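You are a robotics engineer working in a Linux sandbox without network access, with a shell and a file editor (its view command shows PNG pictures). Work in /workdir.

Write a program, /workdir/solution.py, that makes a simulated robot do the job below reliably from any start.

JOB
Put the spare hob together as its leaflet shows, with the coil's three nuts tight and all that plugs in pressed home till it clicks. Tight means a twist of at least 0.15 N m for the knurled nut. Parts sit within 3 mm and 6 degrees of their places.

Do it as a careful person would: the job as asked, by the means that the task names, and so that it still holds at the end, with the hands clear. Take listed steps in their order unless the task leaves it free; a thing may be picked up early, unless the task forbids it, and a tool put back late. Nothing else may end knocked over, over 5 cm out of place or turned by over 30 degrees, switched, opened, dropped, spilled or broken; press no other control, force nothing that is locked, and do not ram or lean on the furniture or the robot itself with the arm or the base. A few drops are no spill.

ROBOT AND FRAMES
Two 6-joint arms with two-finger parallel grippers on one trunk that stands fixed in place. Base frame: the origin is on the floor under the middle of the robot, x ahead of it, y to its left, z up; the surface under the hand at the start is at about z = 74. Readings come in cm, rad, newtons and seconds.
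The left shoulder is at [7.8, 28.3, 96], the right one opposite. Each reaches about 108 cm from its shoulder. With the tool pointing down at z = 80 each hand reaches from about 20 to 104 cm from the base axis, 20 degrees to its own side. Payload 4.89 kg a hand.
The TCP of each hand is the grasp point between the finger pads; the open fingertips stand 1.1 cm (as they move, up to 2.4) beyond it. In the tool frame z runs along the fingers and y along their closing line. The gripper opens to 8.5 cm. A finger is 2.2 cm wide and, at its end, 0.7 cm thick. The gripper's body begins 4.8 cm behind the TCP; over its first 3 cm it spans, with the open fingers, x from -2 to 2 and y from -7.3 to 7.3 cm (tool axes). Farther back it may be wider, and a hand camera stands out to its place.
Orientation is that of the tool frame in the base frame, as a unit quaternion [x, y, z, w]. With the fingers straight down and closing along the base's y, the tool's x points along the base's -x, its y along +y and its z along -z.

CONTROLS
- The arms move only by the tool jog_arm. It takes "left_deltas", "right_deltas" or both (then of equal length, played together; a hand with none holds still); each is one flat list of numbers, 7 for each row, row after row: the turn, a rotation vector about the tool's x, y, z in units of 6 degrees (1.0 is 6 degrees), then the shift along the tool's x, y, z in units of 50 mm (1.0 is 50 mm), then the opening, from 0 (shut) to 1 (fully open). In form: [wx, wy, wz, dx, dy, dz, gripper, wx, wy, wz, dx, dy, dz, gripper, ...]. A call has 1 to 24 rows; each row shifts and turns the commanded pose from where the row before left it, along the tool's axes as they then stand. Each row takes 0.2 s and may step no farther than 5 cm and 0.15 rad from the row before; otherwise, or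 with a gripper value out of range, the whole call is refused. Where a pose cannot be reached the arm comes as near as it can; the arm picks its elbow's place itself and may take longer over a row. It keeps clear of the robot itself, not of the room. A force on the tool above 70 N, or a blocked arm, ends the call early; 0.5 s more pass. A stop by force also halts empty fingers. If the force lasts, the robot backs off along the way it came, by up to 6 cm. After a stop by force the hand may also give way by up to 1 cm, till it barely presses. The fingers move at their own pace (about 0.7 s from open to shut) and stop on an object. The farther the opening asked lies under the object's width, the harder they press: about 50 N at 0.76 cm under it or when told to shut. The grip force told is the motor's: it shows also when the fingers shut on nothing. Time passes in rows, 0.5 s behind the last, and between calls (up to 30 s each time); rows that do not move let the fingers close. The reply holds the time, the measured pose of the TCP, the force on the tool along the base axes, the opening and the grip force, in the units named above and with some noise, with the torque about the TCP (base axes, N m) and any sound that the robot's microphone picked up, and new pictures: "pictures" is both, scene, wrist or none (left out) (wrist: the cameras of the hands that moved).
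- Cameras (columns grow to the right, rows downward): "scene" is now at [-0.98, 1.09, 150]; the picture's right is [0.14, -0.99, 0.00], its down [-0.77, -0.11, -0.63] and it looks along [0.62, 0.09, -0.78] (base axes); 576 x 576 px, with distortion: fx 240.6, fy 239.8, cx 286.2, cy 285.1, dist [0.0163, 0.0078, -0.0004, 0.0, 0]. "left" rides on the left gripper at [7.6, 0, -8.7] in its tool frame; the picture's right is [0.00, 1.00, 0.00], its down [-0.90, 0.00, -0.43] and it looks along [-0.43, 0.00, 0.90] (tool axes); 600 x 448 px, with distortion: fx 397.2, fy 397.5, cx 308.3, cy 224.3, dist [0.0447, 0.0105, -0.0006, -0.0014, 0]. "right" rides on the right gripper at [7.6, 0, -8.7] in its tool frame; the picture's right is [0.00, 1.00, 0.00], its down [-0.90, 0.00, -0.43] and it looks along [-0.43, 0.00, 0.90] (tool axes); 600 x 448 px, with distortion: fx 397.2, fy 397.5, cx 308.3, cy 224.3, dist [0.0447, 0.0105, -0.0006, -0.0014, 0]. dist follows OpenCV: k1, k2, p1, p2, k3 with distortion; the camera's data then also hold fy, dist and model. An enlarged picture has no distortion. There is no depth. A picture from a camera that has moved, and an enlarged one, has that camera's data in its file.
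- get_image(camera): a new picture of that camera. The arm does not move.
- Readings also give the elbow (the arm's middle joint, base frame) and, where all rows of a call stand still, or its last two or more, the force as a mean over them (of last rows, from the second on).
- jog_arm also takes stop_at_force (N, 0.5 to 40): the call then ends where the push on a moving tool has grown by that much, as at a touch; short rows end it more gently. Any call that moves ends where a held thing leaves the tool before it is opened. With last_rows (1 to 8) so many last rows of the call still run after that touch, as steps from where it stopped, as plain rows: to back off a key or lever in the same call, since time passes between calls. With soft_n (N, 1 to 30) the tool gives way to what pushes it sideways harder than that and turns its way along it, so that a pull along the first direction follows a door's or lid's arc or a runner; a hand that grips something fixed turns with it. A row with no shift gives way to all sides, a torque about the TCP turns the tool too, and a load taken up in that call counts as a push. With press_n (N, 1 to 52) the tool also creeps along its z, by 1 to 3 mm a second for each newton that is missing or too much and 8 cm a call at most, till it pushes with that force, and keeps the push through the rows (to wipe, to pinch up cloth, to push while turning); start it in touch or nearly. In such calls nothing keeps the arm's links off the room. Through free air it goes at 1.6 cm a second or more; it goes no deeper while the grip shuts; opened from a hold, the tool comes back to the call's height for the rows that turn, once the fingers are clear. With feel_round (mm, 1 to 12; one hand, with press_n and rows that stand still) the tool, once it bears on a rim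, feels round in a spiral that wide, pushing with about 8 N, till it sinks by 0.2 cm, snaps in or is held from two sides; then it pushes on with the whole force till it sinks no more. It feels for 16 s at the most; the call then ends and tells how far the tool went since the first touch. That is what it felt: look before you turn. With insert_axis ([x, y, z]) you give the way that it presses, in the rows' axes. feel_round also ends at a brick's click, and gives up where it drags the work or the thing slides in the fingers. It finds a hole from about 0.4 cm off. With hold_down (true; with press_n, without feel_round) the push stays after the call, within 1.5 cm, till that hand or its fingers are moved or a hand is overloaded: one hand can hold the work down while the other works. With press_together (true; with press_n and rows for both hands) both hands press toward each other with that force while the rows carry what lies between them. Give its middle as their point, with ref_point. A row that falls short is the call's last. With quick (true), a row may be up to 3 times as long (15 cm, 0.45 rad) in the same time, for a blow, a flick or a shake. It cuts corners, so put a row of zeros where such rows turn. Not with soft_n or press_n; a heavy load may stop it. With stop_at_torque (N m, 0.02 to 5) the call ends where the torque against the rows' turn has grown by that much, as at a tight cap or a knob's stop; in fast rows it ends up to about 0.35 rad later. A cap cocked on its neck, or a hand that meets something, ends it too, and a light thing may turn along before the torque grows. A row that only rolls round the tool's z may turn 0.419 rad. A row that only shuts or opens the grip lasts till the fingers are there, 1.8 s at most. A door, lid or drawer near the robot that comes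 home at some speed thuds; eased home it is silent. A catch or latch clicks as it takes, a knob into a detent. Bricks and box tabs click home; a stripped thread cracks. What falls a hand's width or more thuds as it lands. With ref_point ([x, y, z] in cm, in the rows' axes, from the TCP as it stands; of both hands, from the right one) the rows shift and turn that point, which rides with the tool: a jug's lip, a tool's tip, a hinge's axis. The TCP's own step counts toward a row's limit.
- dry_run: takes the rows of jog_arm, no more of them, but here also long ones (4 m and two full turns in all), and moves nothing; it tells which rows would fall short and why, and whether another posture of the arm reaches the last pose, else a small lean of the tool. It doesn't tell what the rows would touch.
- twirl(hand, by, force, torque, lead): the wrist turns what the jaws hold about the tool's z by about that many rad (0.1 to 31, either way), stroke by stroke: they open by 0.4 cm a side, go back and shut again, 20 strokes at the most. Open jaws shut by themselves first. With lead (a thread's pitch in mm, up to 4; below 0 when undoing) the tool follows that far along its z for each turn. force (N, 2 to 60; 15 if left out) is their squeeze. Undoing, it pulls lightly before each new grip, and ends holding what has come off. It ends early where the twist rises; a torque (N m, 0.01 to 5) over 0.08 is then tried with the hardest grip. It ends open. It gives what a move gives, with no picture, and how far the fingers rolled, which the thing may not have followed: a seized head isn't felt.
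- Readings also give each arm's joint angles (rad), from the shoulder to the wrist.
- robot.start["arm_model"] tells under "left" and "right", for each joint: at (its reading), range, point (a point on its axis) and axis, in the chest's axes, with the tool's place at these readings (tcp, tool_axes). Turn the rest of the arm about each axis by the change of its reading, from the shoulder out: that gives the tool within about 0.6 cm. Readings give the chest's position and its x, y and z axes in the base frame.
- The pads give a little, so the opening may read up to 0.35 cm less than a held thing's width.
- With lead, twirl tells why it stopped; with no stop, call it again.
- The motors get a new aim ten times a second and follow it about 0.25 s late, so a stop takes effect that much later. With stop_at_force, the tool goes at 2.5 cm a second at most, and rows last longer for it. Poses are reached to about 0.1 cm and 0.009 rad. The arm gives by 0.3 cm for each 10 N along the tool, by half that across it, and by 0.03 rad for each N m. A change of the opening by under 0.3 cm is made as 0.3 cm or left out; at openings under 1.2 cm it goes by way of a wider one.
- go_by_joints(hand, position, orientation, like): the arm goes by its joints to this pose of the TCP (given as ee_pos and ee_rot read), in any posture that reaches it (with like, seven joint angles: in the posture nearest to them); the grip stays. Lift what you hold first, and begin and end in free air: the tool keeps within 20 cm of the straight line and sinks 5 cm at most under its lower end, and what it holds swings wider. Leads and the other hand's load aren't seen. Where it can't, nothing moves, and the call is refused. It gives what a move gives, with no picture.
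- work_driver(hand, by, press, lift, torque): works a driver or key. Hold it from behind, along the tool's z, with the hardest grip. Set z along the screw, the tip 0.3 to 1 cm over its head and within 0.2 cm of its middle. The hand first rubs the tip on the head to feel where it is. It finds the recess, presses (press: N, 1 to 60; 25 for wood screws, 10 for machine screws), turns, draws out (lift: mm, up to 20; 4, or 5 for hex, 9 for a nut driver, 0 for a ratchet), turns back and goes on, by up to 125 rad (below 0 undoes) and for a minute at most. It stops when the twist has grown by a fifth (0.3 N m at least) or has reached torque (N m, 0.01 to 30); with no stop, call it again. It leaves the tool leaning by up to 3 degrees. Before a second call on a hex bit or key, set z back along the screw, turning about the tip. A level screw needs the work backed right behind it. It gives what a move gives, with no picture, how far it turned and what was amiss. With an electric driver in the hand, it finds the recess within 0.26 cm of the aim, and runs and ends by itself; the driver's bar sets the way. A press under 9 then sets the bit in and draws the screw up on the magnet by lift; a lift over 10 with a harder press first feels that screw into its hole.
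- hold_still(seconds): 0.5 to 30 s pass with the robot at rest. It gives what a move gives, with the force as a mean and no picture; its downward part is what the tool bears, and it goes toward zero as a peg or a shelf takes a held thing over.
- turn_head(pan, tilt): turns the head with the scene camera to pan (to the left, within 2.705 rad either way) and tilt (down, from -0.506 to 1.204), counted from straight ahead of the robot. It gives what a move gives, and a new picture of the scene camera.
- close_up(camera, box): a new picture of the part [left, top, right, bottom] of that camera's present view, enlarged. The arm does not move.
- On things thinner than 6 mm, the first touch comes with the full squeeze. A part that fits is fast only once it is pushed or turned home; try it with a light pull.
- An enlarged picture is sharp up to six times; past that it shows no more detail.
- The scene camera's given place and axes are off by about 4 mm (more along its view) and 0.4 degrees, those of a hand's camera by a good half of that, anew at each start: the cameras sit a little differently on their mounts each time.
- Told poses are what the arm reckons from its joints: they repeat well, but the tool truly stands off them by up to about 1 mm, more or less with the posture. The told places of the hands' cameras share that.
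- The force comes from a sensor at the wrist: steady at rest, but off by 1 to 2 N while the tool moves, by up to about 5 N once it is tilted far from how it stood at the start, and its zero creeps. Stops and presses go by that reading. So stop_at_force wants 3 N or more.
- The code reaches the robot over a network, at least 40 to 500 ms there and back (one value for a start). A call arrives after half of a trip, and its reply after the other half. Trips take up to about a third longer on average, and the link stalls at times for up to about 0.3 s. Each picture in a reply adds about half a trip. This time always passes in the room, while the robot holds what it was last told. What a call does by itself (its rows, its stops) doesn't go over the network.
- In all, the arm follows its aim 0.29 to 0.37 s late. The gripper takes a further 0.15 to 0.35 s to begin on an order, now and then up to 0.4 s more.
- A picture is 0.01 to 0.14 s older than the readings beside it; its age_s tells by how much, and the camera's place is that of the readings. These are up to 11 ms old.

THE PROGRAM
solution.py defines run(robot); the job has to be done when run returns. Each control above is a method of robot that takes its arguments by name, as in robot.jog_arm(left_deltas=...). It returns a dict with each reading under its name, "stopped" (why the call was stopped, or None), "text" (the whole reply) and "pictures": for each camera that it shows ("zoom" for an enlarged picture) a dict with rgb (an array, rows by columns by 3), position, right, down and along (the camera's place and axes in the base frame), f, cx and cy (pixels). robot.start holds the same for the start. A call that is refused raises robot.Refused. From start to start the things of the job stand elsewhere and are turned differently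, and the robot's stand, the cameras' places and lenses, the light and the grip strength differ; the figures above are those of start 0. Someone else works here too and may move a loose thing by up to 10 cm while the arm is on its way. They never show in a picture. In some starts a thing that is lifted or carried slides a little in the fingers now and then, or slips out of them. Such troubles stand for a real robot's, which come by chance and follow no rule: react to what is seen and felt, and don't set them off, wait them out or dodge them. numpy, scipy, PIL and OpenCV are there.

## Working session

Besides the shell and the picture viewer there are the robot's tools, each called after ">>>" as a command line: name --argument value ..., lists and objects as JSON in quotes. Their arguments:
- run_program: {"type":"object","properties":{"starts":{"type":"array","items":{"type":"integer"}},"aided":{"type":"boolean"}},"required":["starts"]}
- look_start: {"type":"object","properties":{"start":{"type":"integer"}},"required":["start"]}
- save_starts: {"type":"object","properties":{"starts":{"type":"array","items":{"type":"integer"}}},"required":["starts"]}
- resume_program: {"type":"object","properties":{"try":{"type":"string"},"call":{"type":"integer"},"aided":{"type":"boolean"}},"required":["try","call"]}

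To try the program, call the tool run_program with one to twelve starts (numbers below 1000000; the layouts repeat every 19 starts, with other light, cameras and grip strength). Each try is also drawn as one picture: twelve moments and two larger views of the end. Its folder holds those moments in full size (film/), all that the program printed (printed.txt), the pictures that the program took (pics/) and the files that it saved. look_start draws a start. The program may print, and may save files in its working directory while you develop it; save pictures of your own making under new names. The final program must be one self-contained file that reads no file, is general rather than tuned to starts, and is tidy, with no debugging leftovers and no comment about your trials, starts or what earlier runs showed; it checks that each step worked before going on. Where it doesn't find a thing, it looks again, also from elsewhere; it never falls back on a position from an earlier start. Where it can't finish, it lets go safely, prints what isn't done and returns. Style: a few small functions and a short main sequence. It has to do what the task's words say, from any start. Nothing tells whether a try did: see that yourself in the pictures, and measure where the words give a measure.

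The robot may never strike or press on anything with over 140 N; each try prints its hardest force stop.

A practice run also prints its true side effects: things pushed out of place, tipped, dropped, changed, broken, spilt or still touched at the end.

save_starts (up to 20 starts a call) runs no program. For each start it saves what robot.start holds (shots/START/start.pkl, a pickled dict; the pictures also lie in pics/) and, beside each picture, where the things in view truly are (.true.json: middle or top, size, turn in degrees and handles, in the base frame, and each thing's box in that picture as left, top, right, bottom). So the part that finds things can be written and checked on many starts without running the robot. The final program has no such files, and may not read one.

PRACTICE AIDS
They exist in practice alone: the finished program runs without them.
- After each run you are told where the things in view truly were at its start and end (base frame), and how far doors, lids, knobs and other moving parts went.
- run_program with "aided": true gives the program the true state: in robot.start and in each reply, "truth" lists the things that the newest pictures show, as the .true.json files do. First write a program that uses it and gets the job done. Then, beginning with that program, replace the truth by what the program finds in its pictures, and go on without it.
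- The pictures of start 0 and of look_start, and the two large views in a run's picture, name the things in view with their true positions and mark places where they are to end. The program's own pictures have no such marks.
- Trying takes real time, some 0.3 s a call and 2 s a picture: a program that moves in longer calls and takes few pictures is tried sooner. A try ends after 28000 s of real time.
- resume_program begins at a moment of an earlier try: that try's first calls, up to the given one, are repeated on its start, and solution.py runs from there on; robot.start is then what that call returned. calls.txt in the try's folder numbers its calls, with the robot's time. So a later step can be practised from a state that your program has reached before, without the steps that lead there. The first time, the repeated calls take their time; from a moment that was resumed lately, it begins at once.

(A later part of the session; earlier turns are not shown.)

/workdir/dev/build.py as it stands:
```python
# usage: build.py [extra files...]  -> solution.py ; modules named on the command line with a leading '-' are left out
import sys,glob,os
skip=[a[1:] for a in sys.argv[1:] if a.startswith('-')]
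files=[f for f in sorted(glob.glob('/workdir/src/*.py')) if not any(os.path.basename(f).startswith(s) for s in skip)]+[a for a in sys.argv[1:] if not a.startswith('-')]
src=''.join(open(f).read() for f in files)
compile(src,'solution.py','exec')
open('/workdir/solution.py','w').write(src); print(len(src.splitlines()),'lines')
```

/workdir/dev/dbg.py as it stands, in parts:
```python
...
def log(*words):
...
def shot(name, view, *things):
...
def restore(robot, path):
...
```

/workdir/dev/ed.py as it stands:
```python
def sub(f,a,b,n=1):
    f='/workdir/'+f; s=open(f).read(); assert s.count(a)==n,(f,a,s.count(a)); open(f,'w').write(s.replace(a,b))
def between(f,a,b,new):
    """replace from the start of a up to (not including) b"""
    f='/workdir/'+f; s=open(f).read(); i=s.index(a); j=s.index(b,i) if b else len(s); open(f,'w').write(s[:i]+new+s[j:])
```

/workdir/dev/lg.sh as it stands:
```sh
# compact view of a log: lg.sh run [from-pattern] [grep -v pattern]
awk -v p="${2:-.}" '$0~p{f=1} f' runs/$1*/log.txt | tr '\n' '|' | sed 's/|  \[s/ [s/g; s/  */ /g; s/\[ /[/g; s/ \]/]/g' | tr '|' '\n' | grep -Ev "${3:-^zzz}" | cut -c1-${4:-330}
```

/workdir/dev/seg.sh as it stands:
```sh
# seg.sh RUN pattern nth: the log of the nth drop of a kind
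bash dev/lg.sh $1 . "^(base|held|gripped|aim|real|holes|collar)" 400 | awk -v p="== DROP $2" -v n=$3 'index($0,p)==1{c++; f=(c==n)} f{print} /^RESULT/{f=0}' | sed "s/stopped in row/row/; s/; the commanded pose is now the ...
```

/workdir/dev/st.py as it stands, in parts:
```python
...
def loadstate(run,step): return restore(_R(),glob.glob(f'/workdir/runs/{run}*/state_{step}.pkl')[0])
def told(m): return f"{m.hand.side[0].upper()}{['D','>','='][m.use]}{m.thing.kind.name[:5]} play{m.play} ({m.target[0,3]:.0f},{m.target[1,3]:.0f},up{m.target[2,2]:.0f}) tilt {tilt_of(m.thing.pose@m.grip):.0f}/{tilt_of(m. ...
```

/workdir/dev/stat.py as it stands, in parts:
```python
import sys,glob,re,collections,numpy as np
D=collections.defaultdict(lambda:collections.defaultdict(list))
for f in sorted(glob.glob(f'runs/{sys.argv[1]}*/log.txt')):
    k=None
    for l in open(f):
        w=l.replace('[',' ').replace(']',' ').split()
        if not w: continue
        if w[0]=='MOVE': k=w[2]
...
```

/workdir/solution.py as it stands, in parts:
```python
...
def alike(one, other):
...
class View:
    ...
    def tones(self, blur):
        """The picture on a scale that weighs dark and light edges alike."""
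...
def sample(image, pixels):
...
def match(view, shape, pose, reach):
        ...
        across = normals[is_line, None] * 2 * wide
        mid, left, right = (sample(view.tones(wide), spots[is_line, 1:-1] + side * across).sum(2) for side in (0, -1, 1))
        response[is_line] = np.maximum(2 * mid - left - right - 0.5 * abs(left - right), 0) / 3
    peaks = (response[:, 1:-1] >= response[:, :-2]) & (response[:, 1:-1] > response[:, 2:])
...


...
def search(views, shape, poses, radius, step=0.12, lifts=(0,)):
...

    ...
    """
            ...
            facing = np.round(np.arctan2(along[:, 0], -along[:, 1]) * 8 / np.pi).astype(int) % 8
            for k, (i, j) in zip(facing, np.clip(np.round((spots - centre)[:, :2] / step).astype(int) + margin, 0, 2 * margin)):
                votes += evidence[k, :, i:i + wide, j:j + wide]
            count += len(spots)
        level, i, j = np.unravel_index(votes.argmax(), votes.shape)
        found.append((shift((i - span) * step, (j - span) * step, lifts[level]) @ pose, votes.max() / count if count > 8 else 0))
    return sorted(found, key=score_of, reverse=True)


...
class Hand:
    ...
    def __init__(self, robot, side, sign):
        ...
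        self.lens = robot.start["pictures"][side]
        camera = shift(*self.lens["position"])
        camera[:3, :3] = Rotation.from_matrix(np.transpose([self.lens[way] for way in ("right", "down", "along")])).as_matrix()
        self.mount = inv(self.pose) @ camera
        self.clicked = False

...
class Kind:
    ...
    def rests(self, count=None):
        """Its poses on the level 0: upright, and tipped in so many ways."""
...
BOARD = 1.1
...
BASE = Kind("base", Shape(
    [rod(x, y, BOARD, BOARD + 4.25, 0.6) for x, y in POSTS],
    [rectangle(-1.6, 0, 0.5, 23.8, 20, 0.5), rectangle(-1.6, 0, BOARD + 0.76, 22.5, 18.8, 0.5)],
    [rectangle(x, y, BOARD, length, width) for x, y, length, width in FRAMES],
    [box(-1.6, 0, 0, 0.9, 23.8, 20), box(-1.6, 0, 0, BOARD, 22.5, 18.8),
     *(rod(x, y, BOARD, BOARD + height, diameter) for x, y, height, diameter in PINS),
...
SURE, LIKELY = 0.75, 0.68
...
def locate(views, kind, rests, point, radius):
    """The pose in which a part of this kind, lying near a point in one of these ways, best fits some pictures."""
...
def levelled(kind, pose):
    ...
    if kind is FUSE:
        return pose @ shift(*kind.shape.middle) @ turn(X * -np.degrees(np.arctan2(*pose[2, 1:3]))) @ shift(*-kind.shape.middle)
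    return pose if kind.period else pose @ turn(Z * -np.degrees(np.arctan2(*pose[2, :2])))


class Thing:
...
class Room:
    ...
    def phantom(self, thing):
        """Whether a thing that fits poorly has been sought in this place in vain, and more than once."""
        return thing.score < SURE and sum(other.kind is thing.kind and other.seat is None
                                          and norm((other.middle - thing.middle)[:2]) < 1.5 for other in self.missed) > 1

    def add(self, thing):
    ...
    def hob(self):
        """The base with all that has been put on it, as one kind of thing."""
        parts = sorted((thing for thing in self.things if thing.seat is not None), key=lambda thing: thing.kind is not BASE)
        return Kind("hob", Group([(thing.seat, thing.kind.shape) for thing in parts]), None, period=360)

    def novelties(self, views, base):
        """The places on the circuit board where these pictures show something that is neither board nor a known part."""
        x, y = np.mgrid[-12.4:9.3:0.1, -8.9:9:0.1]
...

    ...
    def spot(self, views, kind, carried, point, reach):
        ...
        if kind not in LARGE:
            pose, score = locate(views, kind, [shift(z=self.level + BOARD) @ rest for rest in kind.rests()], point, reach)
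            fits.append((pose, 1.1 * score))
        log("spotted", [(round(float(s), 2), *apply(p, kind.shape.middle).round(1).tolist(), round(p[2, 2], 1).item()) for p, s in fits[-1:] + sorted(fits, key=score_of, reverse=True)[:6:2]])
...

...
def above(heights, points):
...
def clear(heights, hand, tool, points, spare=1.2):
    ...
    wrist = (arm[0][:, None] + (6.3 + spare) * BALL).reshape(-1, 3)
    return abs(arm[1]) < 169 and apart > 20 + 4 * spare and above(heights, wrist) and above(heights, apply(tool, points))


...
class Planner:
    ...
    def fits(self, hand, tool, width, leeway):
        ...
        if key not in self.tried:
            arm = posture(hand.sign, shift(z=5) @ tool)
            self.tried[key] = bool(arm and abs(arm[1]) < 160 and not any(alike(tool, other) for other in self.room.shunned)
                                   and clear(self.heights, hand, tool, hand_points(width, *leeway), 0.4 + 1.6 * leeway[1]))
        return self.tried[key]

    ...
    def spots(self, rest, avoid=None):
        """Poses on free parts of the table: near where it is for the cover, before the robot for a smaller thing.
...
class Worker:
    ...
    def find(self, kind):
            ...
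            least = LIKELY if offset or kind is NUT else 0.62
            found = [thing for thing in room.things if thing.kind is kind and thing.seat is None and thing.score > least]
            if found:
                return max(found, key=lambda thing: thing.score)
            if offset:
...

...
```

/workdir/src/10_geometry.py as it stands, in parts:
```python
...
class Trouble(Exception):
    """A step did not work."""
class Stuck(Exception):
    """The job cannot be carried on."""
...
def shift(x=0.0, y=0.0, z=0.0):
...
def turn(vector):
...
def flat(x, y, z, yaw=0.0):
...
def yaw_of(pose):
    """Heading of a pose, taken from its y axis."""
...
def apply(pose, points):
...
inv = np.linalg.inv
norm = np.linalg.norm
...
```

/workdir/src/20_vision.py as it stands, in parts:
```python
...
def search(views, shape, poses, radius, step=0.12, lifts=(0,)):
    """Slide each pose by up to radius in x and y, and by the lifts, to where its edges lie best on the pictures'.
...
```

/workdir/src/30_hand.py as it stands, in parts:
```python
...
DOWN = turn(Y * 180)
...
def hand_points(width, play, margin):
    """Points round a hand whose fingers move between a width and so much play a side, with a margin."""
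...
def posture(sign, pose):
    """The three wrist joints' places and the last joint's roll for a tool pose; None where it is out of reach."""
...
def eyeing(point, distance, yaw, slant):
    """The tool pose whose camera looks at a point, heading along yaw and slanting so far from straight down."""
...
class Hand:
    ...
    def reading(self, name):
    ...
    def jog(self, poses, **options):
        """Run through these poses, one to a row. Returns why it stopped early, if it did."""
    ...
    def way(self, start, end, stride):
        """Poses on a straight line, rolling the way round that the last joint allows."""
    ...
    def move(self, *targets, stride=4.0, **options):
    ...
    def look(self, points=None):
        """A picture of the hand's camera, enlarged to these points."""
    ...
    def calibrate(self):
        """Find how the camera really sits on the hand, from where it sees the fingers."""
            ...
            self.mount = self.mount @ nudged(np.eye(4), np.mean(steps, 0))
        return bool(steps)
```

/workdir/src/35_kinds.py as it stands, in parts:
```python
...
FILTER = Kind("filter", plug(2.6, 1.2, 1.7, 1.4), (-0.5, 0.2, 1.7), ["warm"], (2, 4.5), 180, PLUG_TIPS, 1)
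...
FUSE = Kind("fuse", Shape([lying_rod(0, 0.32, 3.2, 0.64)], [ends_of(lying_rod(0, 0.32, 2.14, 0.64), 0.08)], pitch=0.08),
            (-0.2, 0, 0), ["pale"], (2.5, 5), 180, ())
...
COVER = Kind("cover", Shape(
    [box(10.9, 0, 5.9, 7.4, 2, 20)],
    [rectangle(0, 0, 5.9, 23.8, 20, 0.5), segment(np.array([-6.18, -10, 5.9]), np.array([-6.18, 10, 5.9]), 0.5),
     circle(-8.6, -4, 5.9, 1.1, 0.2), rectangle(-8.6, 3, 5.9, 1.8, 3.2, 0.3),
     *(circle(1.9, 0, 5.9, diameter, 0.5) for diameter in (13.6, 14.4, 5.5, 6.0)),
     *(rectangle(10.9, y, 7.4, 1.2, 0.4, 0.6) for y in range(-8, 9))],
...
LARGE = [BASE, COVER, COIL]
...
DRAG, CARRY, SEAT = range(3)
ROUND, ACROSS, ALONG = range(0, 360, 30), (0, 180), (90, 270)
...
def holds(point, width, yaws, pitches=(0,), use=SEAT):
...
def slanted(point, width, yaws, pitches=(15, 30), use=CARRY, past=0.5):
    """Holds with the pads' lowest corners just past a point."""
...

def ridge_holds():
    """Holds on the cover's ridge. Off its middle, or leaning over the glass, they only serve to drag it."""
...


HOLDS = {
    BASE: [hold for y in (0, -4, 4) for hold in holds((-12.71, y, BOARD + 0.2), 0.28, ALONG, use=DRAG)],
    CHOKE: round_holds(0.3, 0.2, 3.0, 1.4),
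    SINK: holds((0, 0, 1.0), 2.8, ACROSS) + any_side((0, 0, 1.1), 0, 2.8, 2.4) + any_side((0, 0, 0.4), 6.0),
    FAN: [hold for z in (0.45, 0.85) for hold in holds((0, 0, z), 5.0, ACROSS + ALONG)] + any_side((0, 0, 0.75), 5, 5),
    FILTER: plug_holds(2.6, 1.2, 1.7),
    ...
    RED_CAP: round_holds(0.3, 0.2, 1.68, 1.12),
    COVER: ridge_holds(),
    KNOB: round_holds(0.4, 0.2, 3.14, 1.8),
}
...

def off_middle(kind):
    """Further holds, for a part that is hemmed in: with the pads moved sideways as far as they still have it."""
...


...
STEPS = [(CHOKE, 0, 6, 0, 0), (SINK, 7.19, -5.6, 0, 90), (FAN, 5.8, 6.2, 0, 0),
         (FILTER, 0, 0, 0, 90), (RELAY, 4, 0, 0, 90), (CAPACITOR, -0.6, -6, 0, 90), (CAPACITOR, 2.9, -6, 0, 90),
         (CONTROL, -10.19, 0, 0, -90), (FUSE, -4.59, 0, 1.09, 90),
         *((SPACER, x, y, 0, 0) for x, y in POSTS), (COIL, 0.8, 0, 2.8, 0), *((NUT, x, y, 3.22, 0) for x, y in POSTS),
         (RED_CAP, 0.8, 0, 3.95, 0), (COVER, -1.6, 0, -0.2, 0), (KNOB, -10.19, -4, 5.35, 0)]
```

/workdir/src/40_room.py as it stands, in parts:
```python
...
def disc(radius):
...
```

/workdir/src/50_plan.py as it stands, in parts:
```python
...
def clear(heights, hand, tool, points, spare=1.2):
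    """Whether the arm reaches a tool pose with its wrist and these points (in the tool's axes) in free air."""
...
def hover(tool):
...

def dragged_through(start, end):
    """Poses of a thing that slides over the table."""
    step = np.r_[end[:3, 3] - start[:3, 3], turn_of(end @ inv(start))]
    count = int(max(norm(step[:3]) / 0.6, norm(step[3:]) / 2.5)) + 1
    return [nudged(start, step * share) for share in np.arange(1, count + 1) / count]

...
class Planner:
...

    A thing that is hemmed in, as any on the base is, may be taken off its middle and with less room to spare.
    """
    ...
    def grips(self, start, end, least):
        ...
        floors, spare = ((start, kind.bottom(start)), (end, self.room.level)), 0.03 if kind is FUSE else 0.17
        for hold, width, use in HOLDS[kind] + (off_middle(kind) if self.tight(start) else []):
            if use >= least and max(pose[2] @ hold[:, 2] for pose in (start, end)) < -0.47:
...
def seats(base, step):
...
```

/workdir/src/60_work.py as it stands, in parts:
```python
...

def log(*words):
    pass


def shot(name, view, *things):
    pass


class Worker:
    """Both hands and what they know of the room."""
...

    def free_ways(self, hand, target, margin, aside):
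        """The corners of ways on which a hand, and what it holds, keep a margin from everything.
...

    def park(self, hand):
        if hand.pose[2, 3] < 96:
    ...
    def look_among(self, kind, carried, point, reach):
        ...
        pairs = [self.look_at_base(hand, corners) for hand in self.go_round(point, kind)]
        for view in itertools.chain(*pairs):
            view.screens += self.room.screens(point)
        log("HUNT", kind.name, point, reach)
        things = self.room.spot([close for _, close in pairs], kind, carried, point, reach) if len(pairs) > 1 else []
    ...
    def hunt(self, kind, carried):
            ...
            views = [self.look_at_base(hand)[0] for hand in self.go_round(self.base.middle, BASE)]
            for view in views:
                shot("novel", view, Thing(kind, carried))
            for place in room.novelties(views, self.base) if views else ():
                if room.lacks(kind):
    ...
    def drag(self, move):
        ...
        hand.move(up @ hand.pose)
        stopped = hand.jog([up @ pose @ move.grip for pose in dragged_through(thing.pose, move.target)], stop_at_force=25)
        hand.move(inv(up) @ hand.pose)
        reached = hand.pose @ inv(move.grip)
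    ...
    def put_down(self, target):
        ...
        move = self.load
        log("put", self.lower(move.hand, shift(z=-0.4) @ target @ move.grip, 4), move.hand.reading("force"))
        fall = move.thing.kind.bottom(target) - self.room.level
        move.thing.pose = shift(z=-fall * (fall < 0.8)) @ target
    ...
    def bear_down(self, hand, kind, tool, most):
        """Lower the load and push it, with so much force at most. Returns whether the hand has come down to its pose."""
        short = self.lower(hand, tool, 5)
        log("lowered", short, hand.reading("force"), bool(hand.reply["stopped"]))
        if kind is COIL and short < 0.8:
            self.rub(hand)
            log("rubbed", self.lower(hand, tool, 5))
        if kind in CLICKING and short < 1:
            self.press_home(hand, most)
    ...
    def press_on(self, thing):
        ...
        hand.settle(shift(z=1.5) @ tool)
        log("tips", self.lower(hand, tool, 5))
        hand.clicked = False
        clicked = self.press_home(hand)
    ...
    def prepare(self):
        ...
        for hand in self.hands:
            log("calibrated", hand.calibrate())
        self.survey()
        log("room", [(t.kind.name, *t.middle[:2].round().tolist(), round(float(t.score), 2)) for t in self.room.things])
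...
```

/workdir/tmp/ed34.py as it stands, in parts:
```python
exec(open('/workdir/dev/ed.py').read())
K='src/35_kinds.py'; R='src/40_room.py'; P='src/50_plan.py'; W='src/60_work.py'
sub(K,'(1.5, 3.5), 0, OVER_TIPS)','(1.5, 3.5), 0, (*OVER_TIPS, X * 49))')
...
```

View /workdir/tmp/a.png

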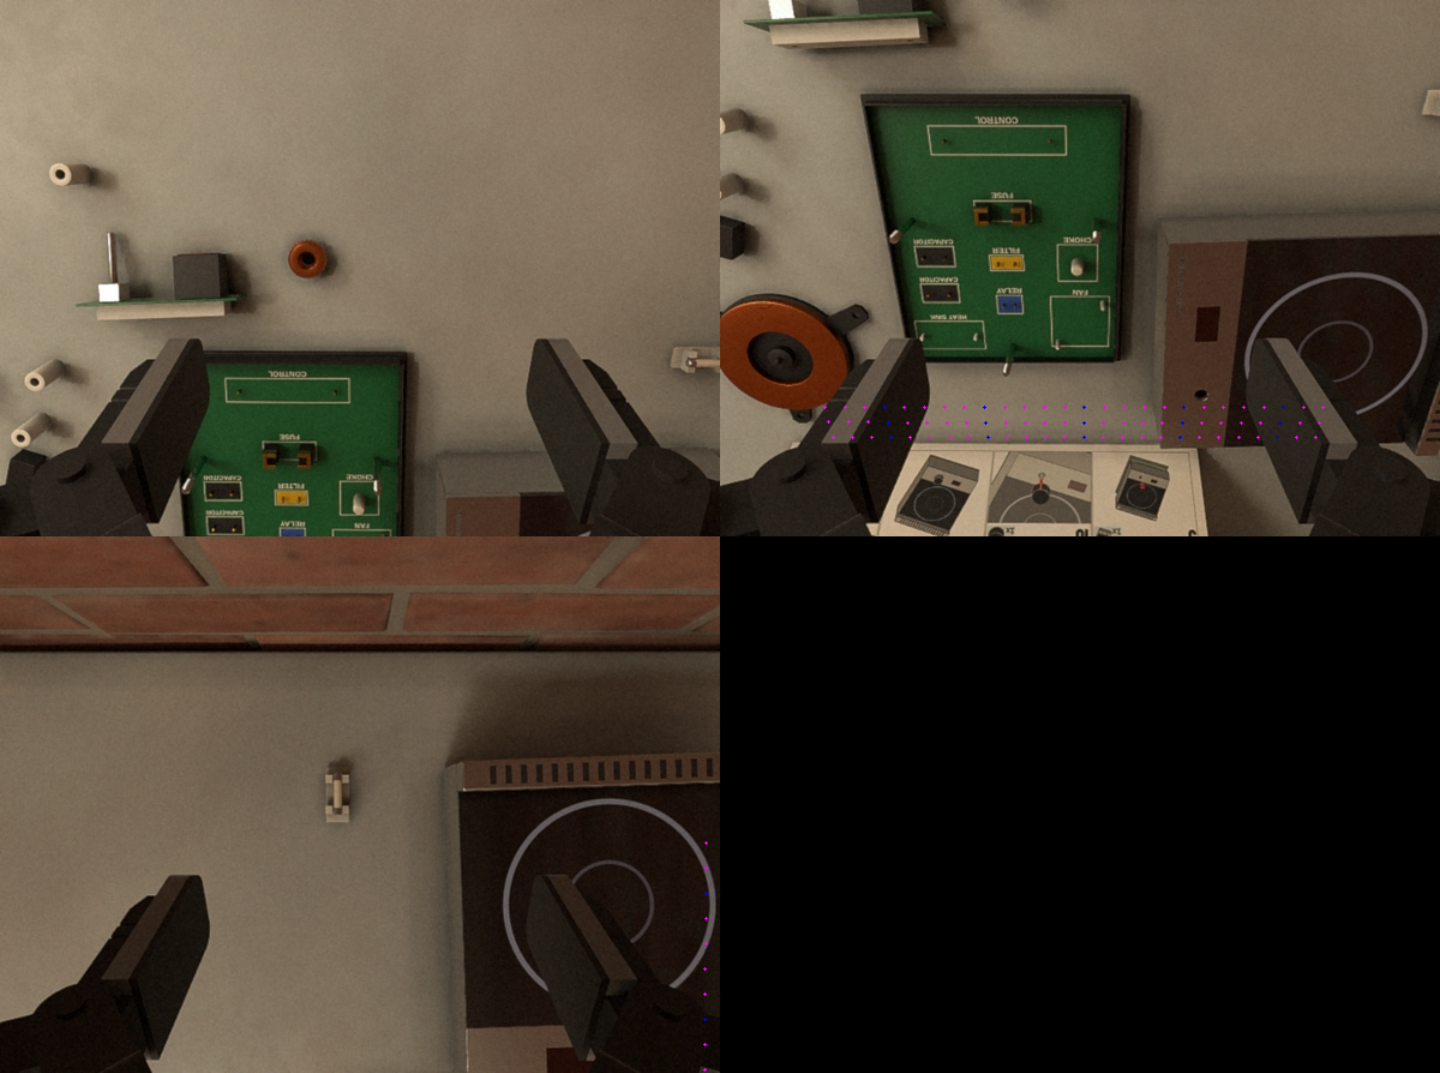

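```bash
cd /workdir && for f in runs/0[23]*/log.txt; do awk -v f=$f '/^MOVE/{m=($3=="cover"&&$4==0)||($3=="base"); l=$0; if(m) n++} m&&/^TROUBLE/{print f, l, "=>", $0} END{}' $f; done | cut -c6-190 | tail -22; cat > tmp/x.py <<'E'
def run(robot):
    w = restore(robot, '/workdir/runs/035_start58/state_17.pkl')
    def drag(move):
        hand, thing, up = move.hand, move.thing, shift(z=0.3 * (move.play > 0))
        log('gripped', hand.reading('force'), hand.reading('torque'))
        hand.move(up @ hand.pose); log('up', hand.reading('force'), hand.reading('torque'))
        for pose in dragged_through(thing.pose, move.target):
            s = hand.move(up @ pose @ move.grip, stride=0.25, stop_at_force=20)
            log('yaw', yaw_of(pose), hand.pose[:3, 3], hand.reading('force'), hand.reading('torque'), hand.gap, s)
            if s or norm(hand.reading('force')) > 25: break
        hand.move(inv(up) @ hand.pose); w.let_go(move)
        for yaw, slant, p in ((0, 30, [106, 30, 76]), (-60, 30, [106, 30, 76]), (40, 35, [106, 28, 76])):
            try: w.travel(hand, eyeing(p, 30, yaw, slant)); shot('look', hand.look())
            except Trouble as e: log(e)
        raise Stuck('enough')
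    w.drag = drag
    try: w.install(STEPS[17])
    except Stuck: pass
E
python3 dev/build.py dev/dbg.py tmp/x.py
```

```text
021_start32/log.txt MOVE left cover 0 0 [80.85 40.34 80.65] [80.04 38.08] => TROUBLE the cover is not where it was [84.59 50.94 86.38]
021_start32/log.txt MOVE left cover 0 0.60 [80.16 38.47 80.65] [80. 40.] => TROUBLE something slipped out of the left hand [92.14 42.71 83.43]
021_start32/log.txt MOVE left cover 0 0.60 [80.4  39.46 80.65] [80. 40.] => TROUBLE something slipped out of the left hand [92.57 40.55 83.42]
021_start56/log.txt MOVE left cover 0 0.60 [92.47 37.73 80.65] [88. 38.] => TROUBLE the cover is not where it was [90.37 46.79 87.75]
021_start56/log.txt MOVE left cover 0 0 [91.85 40.57 80.65] [92.46 38.25] => TROUBLE the cover is not where it was [88.9  51.38 86.33]
022_start56/log.txt MOVE left cover 0 0.60 [94.13 37.36 80.65] [88. 38.] => TROUBLE something slipped out of the left hand [88.77 47.64 83.64]
030_start46/log.txt MOVE left cover 0 0.60 [90.34 51.81 80.65] [90. 50.] => TROUBLE something slipped out of the left hand [90.1  61.68 83.2 ]
030_start46/log.txt MOVE left cover 0 0.60 [90.52 51.97 80.65] [90. 52.] => TROUBLE the hand does not hold the cover [83.04 61.63 83.2 ]
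030_start46/log.txt MOVE left cover 0 0.60 [90.6  49.98 80.65] [90. 50.] => TROUBLE the hand does not hold the cover [90.09 60.1  83.2 ]
030_start46/log.txt MOVE left cover 0 0.60 [90.49 50.48 80.65] [90. 50.] => TROUBLE the hand does not hold the cover [83.12 59.97 83.2 ]
030_start46/log.txt MOVE left cover 0 0.60 [90.76 48.35 80.65] [90. 50.] => TROUBLE something slipped out of the left hand [87.11 58.72 83.49]
030_start47/log.txt MOVE left cover 0 0.60 [89.88 36.49 80.65] [84. 38.] => TROUBLE the cover is not where it was [98.23 27.51 87.55]
030_start47/log.txt MOVE left cover 0 0.60 [92.29 35.46 80.65] [92. 42.] => TROUBLE something slipped out of the left hand [101.74  32.84  83.93]
030_start47/log.txt MOVE left cover 0 0.60 [92.92 36.58 80.65] [92. 42.] => TROUBLE something slipped out of the left hand [100.54  31.81  83.44]
033_start39/log.txt MOVE left base 0 0.60 [86.85 13.21 76.92] [79.95 10.48] => TROUBLE the base met something [71.97 12.05 78.27]
034_start39/log.txt MOVE left base 0 0.60 [86.78 13.17 76.92] [79.94 10.46] => TROUBLE something slipped out of the left hand [67.34 10.42 78.27]
035_start58/log.txt MOVE left cover 0 0.60 [94.38 38.29 80.65] [94. 38.] => TROUBLE something slipped out of the left hand [91.91 47.92 83.36]
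035_start58/log.txt MOVE left cover 0 0.60 [94.62 39.5  80.65] [94. 40.] => TROUBLE something slipped out of the left hand [84.35 46.55 83.37]
035_start58/log.txt MOVE left cover 0 0.60 [94.13 39.72 80.65] [94. 40.] => TROUBLE the cover met something [83.65 46.16 83.28]
035_start58/log.txt MOVE left cover 0 0.60 [93.05 40.88 80.65] [94. 40.] => TROUBLE the cover met something [82.52 46.09 83.32]
035_start58/log.txt MOVE left cover 0 0.60 [92.74 41.12 80.65] [94. 42.] => TROUBLE something slipped out of the left hand [81.89 46.17 83.36]
035_start58/log.txt MOVE left cover 0 0.60 [93.47 39.42 80.65] [94. 40.] => TROUBLE something slipped out of the left hand [82.09 43.54 83.37]
1900 lines
```

>>> resume_program --try "035_start58" --call 728

```text
start 58: the program ran to its end; ended at 2062 s after 55 calls; force stops 0; side effects: none; picture: runs/036_start58/film.png
truly, at the start (base frame, cm): fan middle [87.2, -20.9, 74.7], turned 0.0 degrees; heat sink middle [77.4, -15.5, 75.2], turned 72.0 degrees; copper choke middle [67.3, 15.2, 74.7], turned -35.0 degrees; copper coil middle [99.5, -8.6, 74.9], turned -92.0 degrees; white spacer middle [60.6, -2.5, 75.4], turned -32.0 degrees; white spacer middle [77.0, -6.7, 75.4], turned 137.0 degrees; white spacer middle [81.9, -8.5, 75.4], turned -12.0 degrees; glass-topped cover middle [94.5, 38.3, 77.7], turned 2.0 degrees; black capacitor middle [68.9, -32.3, 74.8], turned -123.0 degrees; black capacitor middle [86.4, -10.2, 74.8], turned 162.0 degrees; blue relay middle [68.1, -22.0, 74.9], turned -160.0 degrees; yellow filter middle [81.1, -25.3, 74.6], turned 168.0 degrees; fuse middle [75.8, 47.8, 75.2], turned -90.0 degrees; control board middle [68.3, 3.7, 75.2], turned -88.0 degrees; knurled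 nut middle [74.7, -25.5, 74.7], turned -105.0 degrees; knurled nut middle [65.6, -14.6, 74.7], turned -96.0 degrees
truly, at the end (base frame, cm): fan middle [86.0, 17.1, 75.8], turned 1.0 degrees; heat sink middle [87.6, 5.4, 76.3], turned -89.0 degrees; copper choke middle [80.2, 16.8, 75.8], turned -119.0 degrees; copper coil middle [82.1, 10.9, 78.7], turned -89.0 degrees; white spacer middle [88.6, 10.9, 76.5], turned -41.0 degrees; white spacer middle [76.6, 3.2, 76.5], turned 136.0 degrees; white spacer middle [76.3, 18.3, 76.5], turned -12.0 degrees; glass-topped cover middle [94.7, 39.2, 77.7], turned 10.0 degrees; black capacitor middle [83.3, 4.9, 76.2], turned -89.0 degrees; fuse middle [75.7, 10.8, 76.5], turned -89.0 degrees; control board middle [70.1, 10.7, 78.6], turned -89.0 degrees; knurled nut middle [88.5, 11.0, 79.0], turned -118.0 degrees; knurled nut middle [76.3, 18.3, 79.0], turned -101.0 degrees; knurled nut middle [76.6, 3.3, 79.0], turned 23.0 degrees; red heat sensor middle [81.1, 10.9, 79.6], turned 110.0 degrees; hob knob middle [96.2, -30.4, 74.9], turned -94.0 degrees
Trying again: something slipped out of the left hand.
Trying again: something slipped out of the left hand.
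Trying again: something slipped out of the left hand.
```

```bash
cd /workdir; bash dev/lg.sh 036_start58 . "^(real|sight|grip )" 200 | sed 's/stopped in row/row/; s/; the commanded pose is now the measured one//'; python3 dev/mont.py tmp/a.png 3 0.8 runs/036_start58/s*_look.jpg
```

```text
MOVE left cover 0 0.60 [94.38 38.29 80.65] [94. 38.]
gripped [-0.1, 0.6, 1.8] [-0.36, 0.12, 0.19]
up [-0.7, -0.4, -1.7] [-0.3, -0.22, -0.02]
 #736 jog_arm row 6 (left hand): the held thing left the tool
TROUBLE something slipped out of the left hand [93.86 48.18 83.31]
MOVE left cover 0 0.35 [95.08 40.13 80.65] [94. 40.]
gripped [-0.9, -0.3, 2.2] [-0.33, 0.1, 0.16]
up [0.4, -0.4, -1.5] [-0.26, -0.14, 0.17]
yaw 97.99 [86.71 49.07 83.29] [-0.9, -0.7, -0.8] [-0.45, -0.2, -0.18] 2.16 None
yaw 100.46 [86.29 48.77 83.24] [-1.8, -0.1, -0.6] [-0.35, -0.26, -0.22] 2.16 None
 #751 jog_arm row 6 (left hand): the held thing left the tool
TROUBLE something slipped out of the left hand [85.95 48.46 83.36]
MOVE left cover 0 0.35 [94.82 40.75 80.65] [94. 40.]
gripped [0.3, 0.1, 1.7] [-0.41, 0.18, 0.11]
up [-0.2, -1.4, -1.5] [-0.17, -0.15, -0.15]
yaw 102.08 [85.76 49.1 83.33] [-1.6, 0.5, -0.8] [-0.43, -0.03, -0.14] 2.16 None
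 #764 jog_arm row 7 (left hand): the held thing left the tool
TROUBLE something slipped out of the left hand [85.53 48.73 83.41]
MOVE left cover 0 0 [94.3 41.32 80.65] [94.73 38.96]
gripped [-0.2, 0.6, 0.8] [-0.25, -0.08, 0.0]
up [-0.2, 0.5, 0.7] [-0.23, -0.09, -0.01]
yaw 100.60 [92.07 53.54 82.17] [-1.1, 3.1, 3.7] [-0.3, -0.05, -0.14] 8.52 None
yaw 100.46 [92.21 53.07 82.19] [-1.8, 4.0, 6.5] [-0.27, -0.18, 0.0] 8.52 None
yaw 100.32 [92.34 52.35 82.12] [-0.1, 4.7, 7.5] [-0.28, -0.03, 0.06] 8.52 None
yaw 100.18 [92.41 51.87 82.07] [-1.6, 4.5, 7.9] [-0.27, -0.24, -0.01] 8.52 None
there is no free way for the left hand
there is no free way for the left hand
there is no free way for the left hand
missing runs/036_start58/s*_look.jpg[ WARN:0@0.008] global loadsave.cpp:275 findDecoder imread_('runs/036_start58/s*_look.jpg'): can't open/read file: check file path/integrity
Traceback (most recent call last):
  File "/workdir/dev/mont.py", line 11, in <module>
    H=max(i.shape[0] for i in ims);W=max(i.shape[1] for i in ims)
ValueError: max() iterable argument is empty
```

```bash
cd /workdir && python3 - <<'E'
import glob,re,collections
c=collections.Counter()
for f in sorted(glob.glob('runs/0[23]*/log.txt')):
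    for blk in re.split(r'^MOVE ',open(f).read(),flags=re.M)[1:]:
        if blk.startswith('left cover 0') or blk.startswith('right cover 0'):
            g=re.search(r'^grip \S+ (\S+) (\S+)',blk,re.M); t=re.search(r'^TROUBLE ([a-z ]*)',blk,re.M)
            c[(f[5:8]>='030', g.group(2) if g else 'hook/none', t.group(1)[:22] if t else 'ok')]+=1
for k in sorted(c): print(k,c[k])
E
python3 - <<'E'
import sys; sys.path.insert(0,'/workdir/dev')
from ed import *
between('src/35_kinds.py','def ridge_holds():','HOLDS = {','''def ridge_holds(*leans):
    """Holds that only serve to drag the cover: all along its ridge, and leaning over its glass by so much."""
    return [(shift(10.95, y, 5.95 + 2 * sine) @ turn(Y * -lean) @ turn(Z * yaw) @ DOWN, 2 + 0.8 * sine, DRAG)
            for y in (0, -7, 7) for lean, sine in zip(leans, np.sin(np.radians(leans))) for yaw in ALONG]


''')
sub('src/35_kinds.py',"    COVER: ridge_holds(),\n","""    COVER: holds((10.9, 0, 6.05), 2.0, ALONG) + slanted((10.9, 0, 5.98), 2.0, ALONG, (10, 20, 30), SEAT, 1.0)
    + ridge_holds(0, 9, 15),
""")
between('src/35_kinds.py','def off_middle(kind):','HOOKS =','''def makeshifts(kind):
    """Less firm holds, for a part that is hemmed in: leaning farther, or with the pads off its middle."""
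    if kind in LARGE:
        return ridge_holds(21) if kind is COVER else []
    moved = [(tips @ shift(way), width, CARRY) for tips, width, _ in HOLDS[kind] for way in (-0.65, 0.65, -1.5, 1.5)]
    return [hold for hold in moved if abs(apply(inv(hold[0]), kind.shape.middle)[0]) < (1.6 if kind is FUSE else 0.7)]


''')
sub('src/50_plan.py',"off_middle(kind)","makeshifts(kind)")
sub('src/50_plan.py',"may be taken off its middle and with less room to spare.","may be taken less firmly and with less room to spare.")
sub('src/50_plan.py','''def dragged_through(start, end):''','''def dragged_through(start, end, stride=0.6):''')
sub('src/50_plan.py',"int(max(norm(step[:3]) / 0.6, norm(step[3:]) / 2.5)) + 1","int(max(norm(step[:3]), norm(step[3:]) / 4) / stride) + 1")
sub('src/60_work.py','''        stopped = hand.jog([up @ pose @ move.grip for pose in dragged_through(thing.pose, move.target)], stop_at_force=25)
''','''        poses = [up @ pose @ move.grip for pose in dragged_through(thing.pose, move.target, 0.3)]
        stopped = hand.jog(poses, stop_at_force=25)
''')
between('src/60_work.py','    def free_ways','    def park','''    def free_ways(self, hand, target, margin, inward):
        """The corners of ways on which a hand, and what it holds, keep a margin from everything.

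        They begin with a lift, which may lead inward: away from the wall and from the end of the arm's reach.
        """
        points, middle = hand_points(round(hand.opening, 1), 0, margin), flat(58, 10 * hand.sign, 95) @ DOWN
        if self.load:
            points = np.vstack([points, apply(inv(self.load.grip), self.load.thing.kind.shape.skin)])
        heights = self.room.heights([self.load.thing] if self.load else [])
        heights = cv2.dilate(np.float32(heights), disc(3 * margin)) + 0.7
        aside = inward * (middle - hand.pose)[:2, 3] / (norm((middle - hand.pose)[:2, 3]) + 1)
        for via, (first, last) in itertools.product(([], [middle]), LIFTS):
            corners = [shift(*aside * first, first) @ hand.pose, *via, shift(z=last) @ target]
            poses = (pose for start, end in zip(corners, corners[1:]) for pose in hand.way(start, end, 1.0))
            if posture(hand.sign, corners[0]) and all(clear(heights, hand, pose, points, 0) for pose in poses):
                yield corners[first == 0:] + [target] * (last > 0)

    def travel(self, hand, target):
        """Take a hand to a pose, over whatever is in the way."""
        ways = (self.free_ways(hand, target, *leeway) for leeway in ((0.9, 0), (0.1, 0), (0.1, 0.6), (0.1, 1.5)))
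        corners = next(itertools.chain(*ways), None)
        if corners is None:
            raise Trouble(f"there is no free way for the {hand.side} hand")
        stopped = hand.move(*corners, stride=2.5 if self.load else 4.0)
        if stopped or norm(hand.pose[:3, 3] - target[:3, 3]) > 1:
            raise Trouble(f"the {hand.side} hand was held up on its way ({stopped})")

''')
E
cat > tmp/t.py <<'E'
exec(open('/workdir/dev/st.py').read())
def reach(h,p):
    sh=np.array([6,42*h.sign,96]); last=p[:3,3]-24.18*p[:3,2]; out=last-sh
    hd=np.arctan2(out[1],out[0])+h.sign*np.arcsin(13.4/norm(out[:2])); a=np.array([-np.sin(hd),np.cos(hd),0])
    l=np.cross(a,p[:3,2]); l=np.array([-p[2,2]*a[1],p[2,2]*a[0],p[0,2]*a[1]-p[1,2]*a[0]]); l/=norm(l)
    return round(norm(last-10.03*l+12.7*h.sign*a-sh),2)
w=loadstate('035_start61','end'); h=w.hands[0]
print(h.pose.round(2),reach(h,h.pose),h.reply['left_joint angles'],h.opening)
for lw in ((0.9, 0), (0.1, 0), (0.1, 0.6), (0.1, 1.5)):
    c=next(w.free_ways(h,eyeing([60,0,75],28,0,20),*lw),None); print(lw,c and [p[:3,3].round().tolist() for p in c])
w=loadstate('035_start61','3'); room=w.room; h=w.hands[0]
f=[t for t in room.things if t.kind is FILTER][0]
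for k in range(2):
    m=plan(room,w.hands,f,seats(w.base.pose,STEPS[3]),True); print(told(m),reach(m.hand,f.pose@m.grip),reach(m.hand,hover(f.pose@m.grip)),[reach(m.hand,shift(z=z)@hover(f.pose@m.grip)) for z in (4,10,14)])
    f.pose=f.pose@shift(*2*f.kind.shape.middle)@turn(X*180)
import inspect
print(_R, w.hands[0].robot.start.keys())
E
python3 tmp/t.py; python3 - <<'E'
import pickle,glob
s=pickle.load(open(sorted(glob.glob('/workdir/shots/*/start.pkl'))[0],'rb'))
for j in s['arm_model']['left']['joints'] if isinstance(s['arm_model']['left'],dict) and 'joints' in s['arm_model']['left'] else [s['arm_model']['left']]: print(j)
E
```

```text
(False, '2.13', 'ok') 3
(False, '2.25', 'ok') 3
(False, '2.25', 'something slipped out ') 3
(False, 'hook/none', 'ok') 5
(False, 'hook/none', 'the cover is not where') 3
(True, '2.13', 'ok') 2
(True, '2.21', 'ok') 1
(True, '2.23', 'ok') 2
(True, '2.23', 'something slipped out ') 3
(True, '2.29', 'something slipped out ') 7
(True, '2.29', 'the cover met somethin') 2
(True, '2.34', 'the hand does not hold') 3
(True, 'hook/none', 'ok') 4
(True, 'hook/none', 'something slipped out ') 1
(True, 'hook/none', 'the cover is not where') 1
[[  0.87  -0.05  -0.49  50.89]
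 [ -0.05  -1.     0.01 -24.83]
 [ -0.49   0.01  -0.87  95.53]
 [  0.     0.     0.     1.  ]] 81.61 [0.716, 1.253, 0.0, 0.024, 0.86, 1.253, -2.546] 3.1
(0.9, 0) None
(0.1, 0) None
(0.1, 0.6) None
(0.1, 1.5) [[51.0, -22.0, 98.0], [57.0, -0.0, 92.0]]
L>filte play0.35 (50,4,up1) tilt 30/60 77.68 79.19 [np.float64(79.82), np.float64(81.13), np.float64(82.23)]
L>filte play0.25 (50,4,up1) tilt 60/30 61.38 59.62 [np.float64(59.05), np.float64(58.69), np.float64(58.8)]
<class '__main__._R'> dict_keys(['left_ee_pos', 'left_ee_rot', 'right_ee_pos', 'right_ee_rot', 'pictures'])
{'at': [-0.1302, 0.05393, 0.0, 1.92388, 1.97938, 1.57097, -0.13055], 'range': [[-2.96706, 2.96706], [-1.65806, 1.95477], [0.0, 0.0], [0.03491, 2.86234], [-1.15192, 4.76475], [-2.96706, 2.96706], [-3.05433, 3.05433]], 'point': [[6.0, 42.0, 0.0], [7.79, 28.32, 0.0], [7.79, 28.32, 0.0], [8.36, 41.6, 42.44], [44.05, 46.28, 26.92], [45.7, 33.68, 26.92], [55.64, 34.99, 16.94]], 'axis': [[0.0, 0.0, -1.0], [-0.1298, 0.9915, 0.0], [0.0, 0.0, 0.0], [-0.1298, 0.9915, 0.0], [0.1298, -0.9915, 0.0], [0.9915, 0.1298, 0.0017], [-0.0017, -0.0004, 1.0]], 'slides': [False, False, False, False, False, False, False], 'tcp': [55.66, 34.99, 2.74], 'tool_axes': [[-1.0, 0.0004, -0.0017], [0.0004, 1.0, 0.0004], [0.0017, 0.0004, -1.0]]}
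```

```bash
cd /workdir && cat dev/build.py; python3 - <<'E'
import sys; sys.path.insert(0,'/workdir/dev')
from ed import *
sub('src/35_kinds.py',"ridge_holds(21)","ridge_holds(18, 21)")
W='src/60_work.py'
sub(W,'''        log("put", self.lower(move.hand, shift(z=-0.4) @ target @ move.grip, 4), move.hand.reading("force"))
''','''        self.lower(move.hand, shift(z=-0.4) @ target @ move.grip, 4)
''')
sub(W,'''            log("rubbed", self.lower(hand, tool, 5))
''','''            self.lower(hand, tool, 5)
''')
sub(W,'''        log("tips", self.lower(hand, tool, 5))
''','''        self.lower(hand, tool, 5)
''')
sub(W,'''            log("calibrated", hand.calibrate())
''','''            hand.calibrate()
''')
sub(W,'''        for view in itertools.chain(*pairs):
            shot("hunt", view, thing, Thing(kind, carried))
''','''        log([shot("hunt", view, thing, Thing(kind, carried)) for view in itertools.chain(*pairs)] and "")
''')
sub(W,'''            for view in views:
                shot("novel", view, Thing(kind, carried))
''','''            log([shot("novel", view, Thing(kind, carried)) for view in views] and "")
''')
sub(W,'''def log(*words):
    pass


def shot(name, view, *things):
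    pass


''','')
sub('src/30_hand.py','''        return bool(steps)
''','')
open('/workdir/dev/build.py','w').write('''import sys,glob,re
text=''.join(open(f).read() for f in sorted(glob.glob('/workdir/src/*.py'))+sys.argv[1:])
if len(sys.argv)==1: text=re.sub(r'(?m)^ +(log|shot)\\(.*\\n','',text)
open('/workdir/solution.py','w').write(text); print(text.count('\\n'),'lines')
''')
E
grep -n "def log\|def shot" dev/*.py; head -5 dev/t_plan.py; python3 dev/build.py; python3 -m pyflakes solution.py 2>&1 | head; grep -n "log(\|shot(" solution.py; awk 'length>120{print FILENAME":"FNR": "length}' solution.py | tr '\n' ' '
```

```text
# usage: build.py [extra files...]  -> solution.py ; modules named on the command line with a leading '-' are left out
import sys,glob,os
skip=[a[1:] for a in sys.argv[1:] if a.startswith('-')]
files=[f for f in sorted(glob.glob('/workdir/src/*.py')) if not any(os.path.basename(f).startswith(s) for s in skip)]+[a for a in sys.argv[1:] if not a.startswith('-')]
src=''.join(open(f).read() for f in files)
compile(src,'solution.py','exec')
open('/workdir/solution.py','w').write(src); print(len(src.splitlines()),'lines')
dev/base0.py:39:    def shot(s,h,name,box=None):
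dev/dbg.py:6:def log(*words):
dev/dbg.py:8:def shot(name, view, *things):
dev/t_travel.py:3:def log(*a): print(*a)
exec(open('/workdir/dev/off.py').read())
KN={k.name:k for k in SMALL+LARGE}
def loadroom(s):
    th,bare,known,wall,front=pickle.load(open(f'/workdir/tmp/room{s}.pkl','rb'))
    room=Room(); room.bare,room.known,room.wall,room.front=bare,known,wall,front
1791 lines
python3.13: No module named pyflakes
259:            self.blurs[blur] = cv2.GaussianBlur(np.log(self.rgb + 0.25 * np.median(self.rgb) + 5), (0, 0), blur)
793:    logs = np.log((cv2.GaussianBlur(view.rgb, (0, 0), 1.2) + 2) / (np.median(view.rgb[brightest(smooth)], 0) + 2))
891:        return self.score + 0.05 * np.log(self.kind.shape.radius)
solution.py:293: 121 solution.py:371: 128 solution.py:375: 129 solution.py:454: 127 solution.py:876: 127 solution.py:1000: 121 solution.py:1017: 124 solution.py:1021: 121 solution.py:1059: 122 solution.py:1100: 121 solution.py:1136: 123 solution.py:1137: 123 solution.py:1423: 121 solution.py:1427: 121 solution.py:1554: 122 solution.py:1597: 121 solution.py:1620: 121 solution.py:1648: 123 solution.py:1771: 121 
```

```bash
cd /workdir && sed -i '1a def log(*a): pass\ndef shot(*a): pass' dev/off.py && python3 - <<'E'
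import sys; sys.path.insert(0,'/workdir/dev')
from ed import *
V,H,K,R,P,W=('src/'+n+'.py' for n in ('20_vision','30_hand','35_kinds','40_room','50_plan','60_work'))
sub(V,'''        mid, left, right = (sample(view.tones(wide), spots[is_line, 1:-1] + side * across).sum(2) for side in (0, -1, 1))
''','''        mid, left, right = (sample(view.tones(wide), spots[is_line, 1:-1] + k * across).sum(2) for k in (0, -1, 1))
''')
sub(V,'''            for k, (i, j) in zip(facing, np.clip(np.round((spots - centre)[:, :2] / step).astype(int) + margin, 0, 2 * margin)):
''','''            cells = np.clip(np.round((spots - centre)[:, :2] / step).astype(int) + margin, 0, 2 * margin)
            for k, (i, j) in zip(facing, cells):
''')
sub(V,'''        found.append((shift((i - span) * step, (j - span) * step, lifts[level]) @ pose, votes.max() / count if count > 8 else 0))
''','''        slid = shift((i - span) * step, (j - span) * step, lifts[level]) @ pose
        found.append((slid, votes.max() / count if count > 8 else 0))
''')
sub(H,'''        camera = shift(*self.lens["position"])
        camera[:3, :3] = Rotation.from_matrix(np.transpose([self.lens[way] for way in ("right", "down", "along")])).as_matrix()
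''','''        camera, axes = shift(*self.lens["position"]), [self.lens[way] for way in ("right", "down", "along")]
        camera[:3, :3] = Rotation.from_matrix(np.transpose(axes)).as_matrix()
''')
sub(R,'''        return pose @ shift(*kind.shape.middle) @ turn(X * -np.degrees(np.arctan2(*pose[2, 1:3]))) @ shift(*-kind.shape.middle)
''','''        middle = shift(*kind.shape.middle)
        return pose @ middle @ turn(X * -np.degrees(np.arctan2(*pose[2, 1:3]))) @ inv(middle)
''')
sub(R,'''        return thing.score < SURE and sum(other.kind is thing.kind and other.seat is None
                                          and norm((other.middle - thing.middle)[:2]) < 1.5 for other in self.missed) > 1
''','''        misses = [other for other in self.missed if other.kind is thing.kind and other.seat is None]
        return thing.score < SURE and sum(norm((other.middle - thing.middle)[:2]) < 1.5 for other in misses) > 1
''')
sub(R,'''        parts = sorted((thing for thing in self.things if thing.seat is not None), key=lambda thing: thing.kind is not BASE)
''','''        parts = [thing for thing in self.things if thing.seat is not None]
        parts.sort(key=lambda thing: thing.kind is not BASE)
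''')
sub(R,'"""The places on the circuit board where these pictures show something that is neither board nor a known part."""','"""The places on the circuit board where these pictures show something other than it and the known parts."""')
sub(R,'''            pose, score = locate(views, kind, [shift(z=self.level + BOARD) @ rest for rest in kind.rests()], point, reach)
''','''            rests = [shift(z=self.level + BOARD) @ rest for rest in kind.rests()]
            pose, score = locate(views, kind, rests, point, reach)
''')
sub(P,'''    return abs(arm[1]) < 169 and apart > 20 + 4 * spare and above(heights, wrist) and above(heights, apply(tool, points))
''','''    return abs(arm[1]) < 169 and apart > 20 + 4 * spare and above(heights, np.vstack([wrist, apply(tool, points)]))
''')
sub(P,'''            arm = posture(hand.sign, shift(z=5) @ tool)
            self.tried[key] = bool(arm and abs(arm[1]) < 160 and not any(alike(tool, other) for other in self.room.shunned)
                                   and clear(self.heights, hand, tool, hand_points(width, *leeway), 0.4 + 1.6 * leeway[1]))
''','''            arm, points = posture(hand.sign, shift(z=5) @ tool), hand_points(width, *leeway)
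            self.tried[key] = bool(arm and abs(arm[1]) < 160
                                   and not any(alike(tool, other) for other in self.room.shunned)
                                   and clear(self.heights, hand, tool, points, 0.4 + 1.6 * leeway[1]))
''')
sub(W,'''            found = [thing for thing in room.things if thing.kind is kind and thing.seat is None and thing.score > least]
''','''            found = [thing for thing in room.things
                     if thing.kind is kind and thing.seat is None and thing.score > least]
''')
E
python3 dev/build.py; awk 'length>120' solution.py
```

```text
1798 lines
        """The loose thing of a kind that is known best. Failing one, the table is searched twice, then where it fell."""
        rise = (cv2.dilate(np.float32(self.room.heights([thing])), disc(2))[cells_of(under)] - under[:, 2]).max(initial=0)
        """Lower the load and push it, with so much force at most. Returns whether the hand has come down to its pose."""
        tool = min((thing.pose @ tips @ shift(z=-fingertip(0)) for tips, _, _ in holds(CLICKING[thing.kind], 0, ACROSS)),
        """Bring the load over its seat and lower it onto what is to hold it. Returns the tool pose in which it is home."""
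                self.lower(self.load.hand, shift(z=self.room.level - self.load.hand.pose[2, 3]) @ self.load.hand.pose, 4)
```

```bash
cd /workdir && (timeout 400 python3 dev/t_all.py 0 > tmp/all0.txt 2>&1 & timeout 400 python3 dev/t_all.py 1 > tmp/all1.txt 2>&1; wait); cat tmp/all0.txt tmp/all1.txt | wc -l; grep -h "FAIL\|LOOP\|Error\|no " tmp/all0.txt tmp/all1.txt | cut -c1-200
```

```text
44
018_start20 1 1s 27 no cover
018_start25 6 1s 27 no fuse no spacer
023_start44 6 1s 28 no fuse no spacer
035_start61 4 1s 26 no cover
030_start49 11 1s 25 no cover
035_start60 3 0s 21 no control board
```

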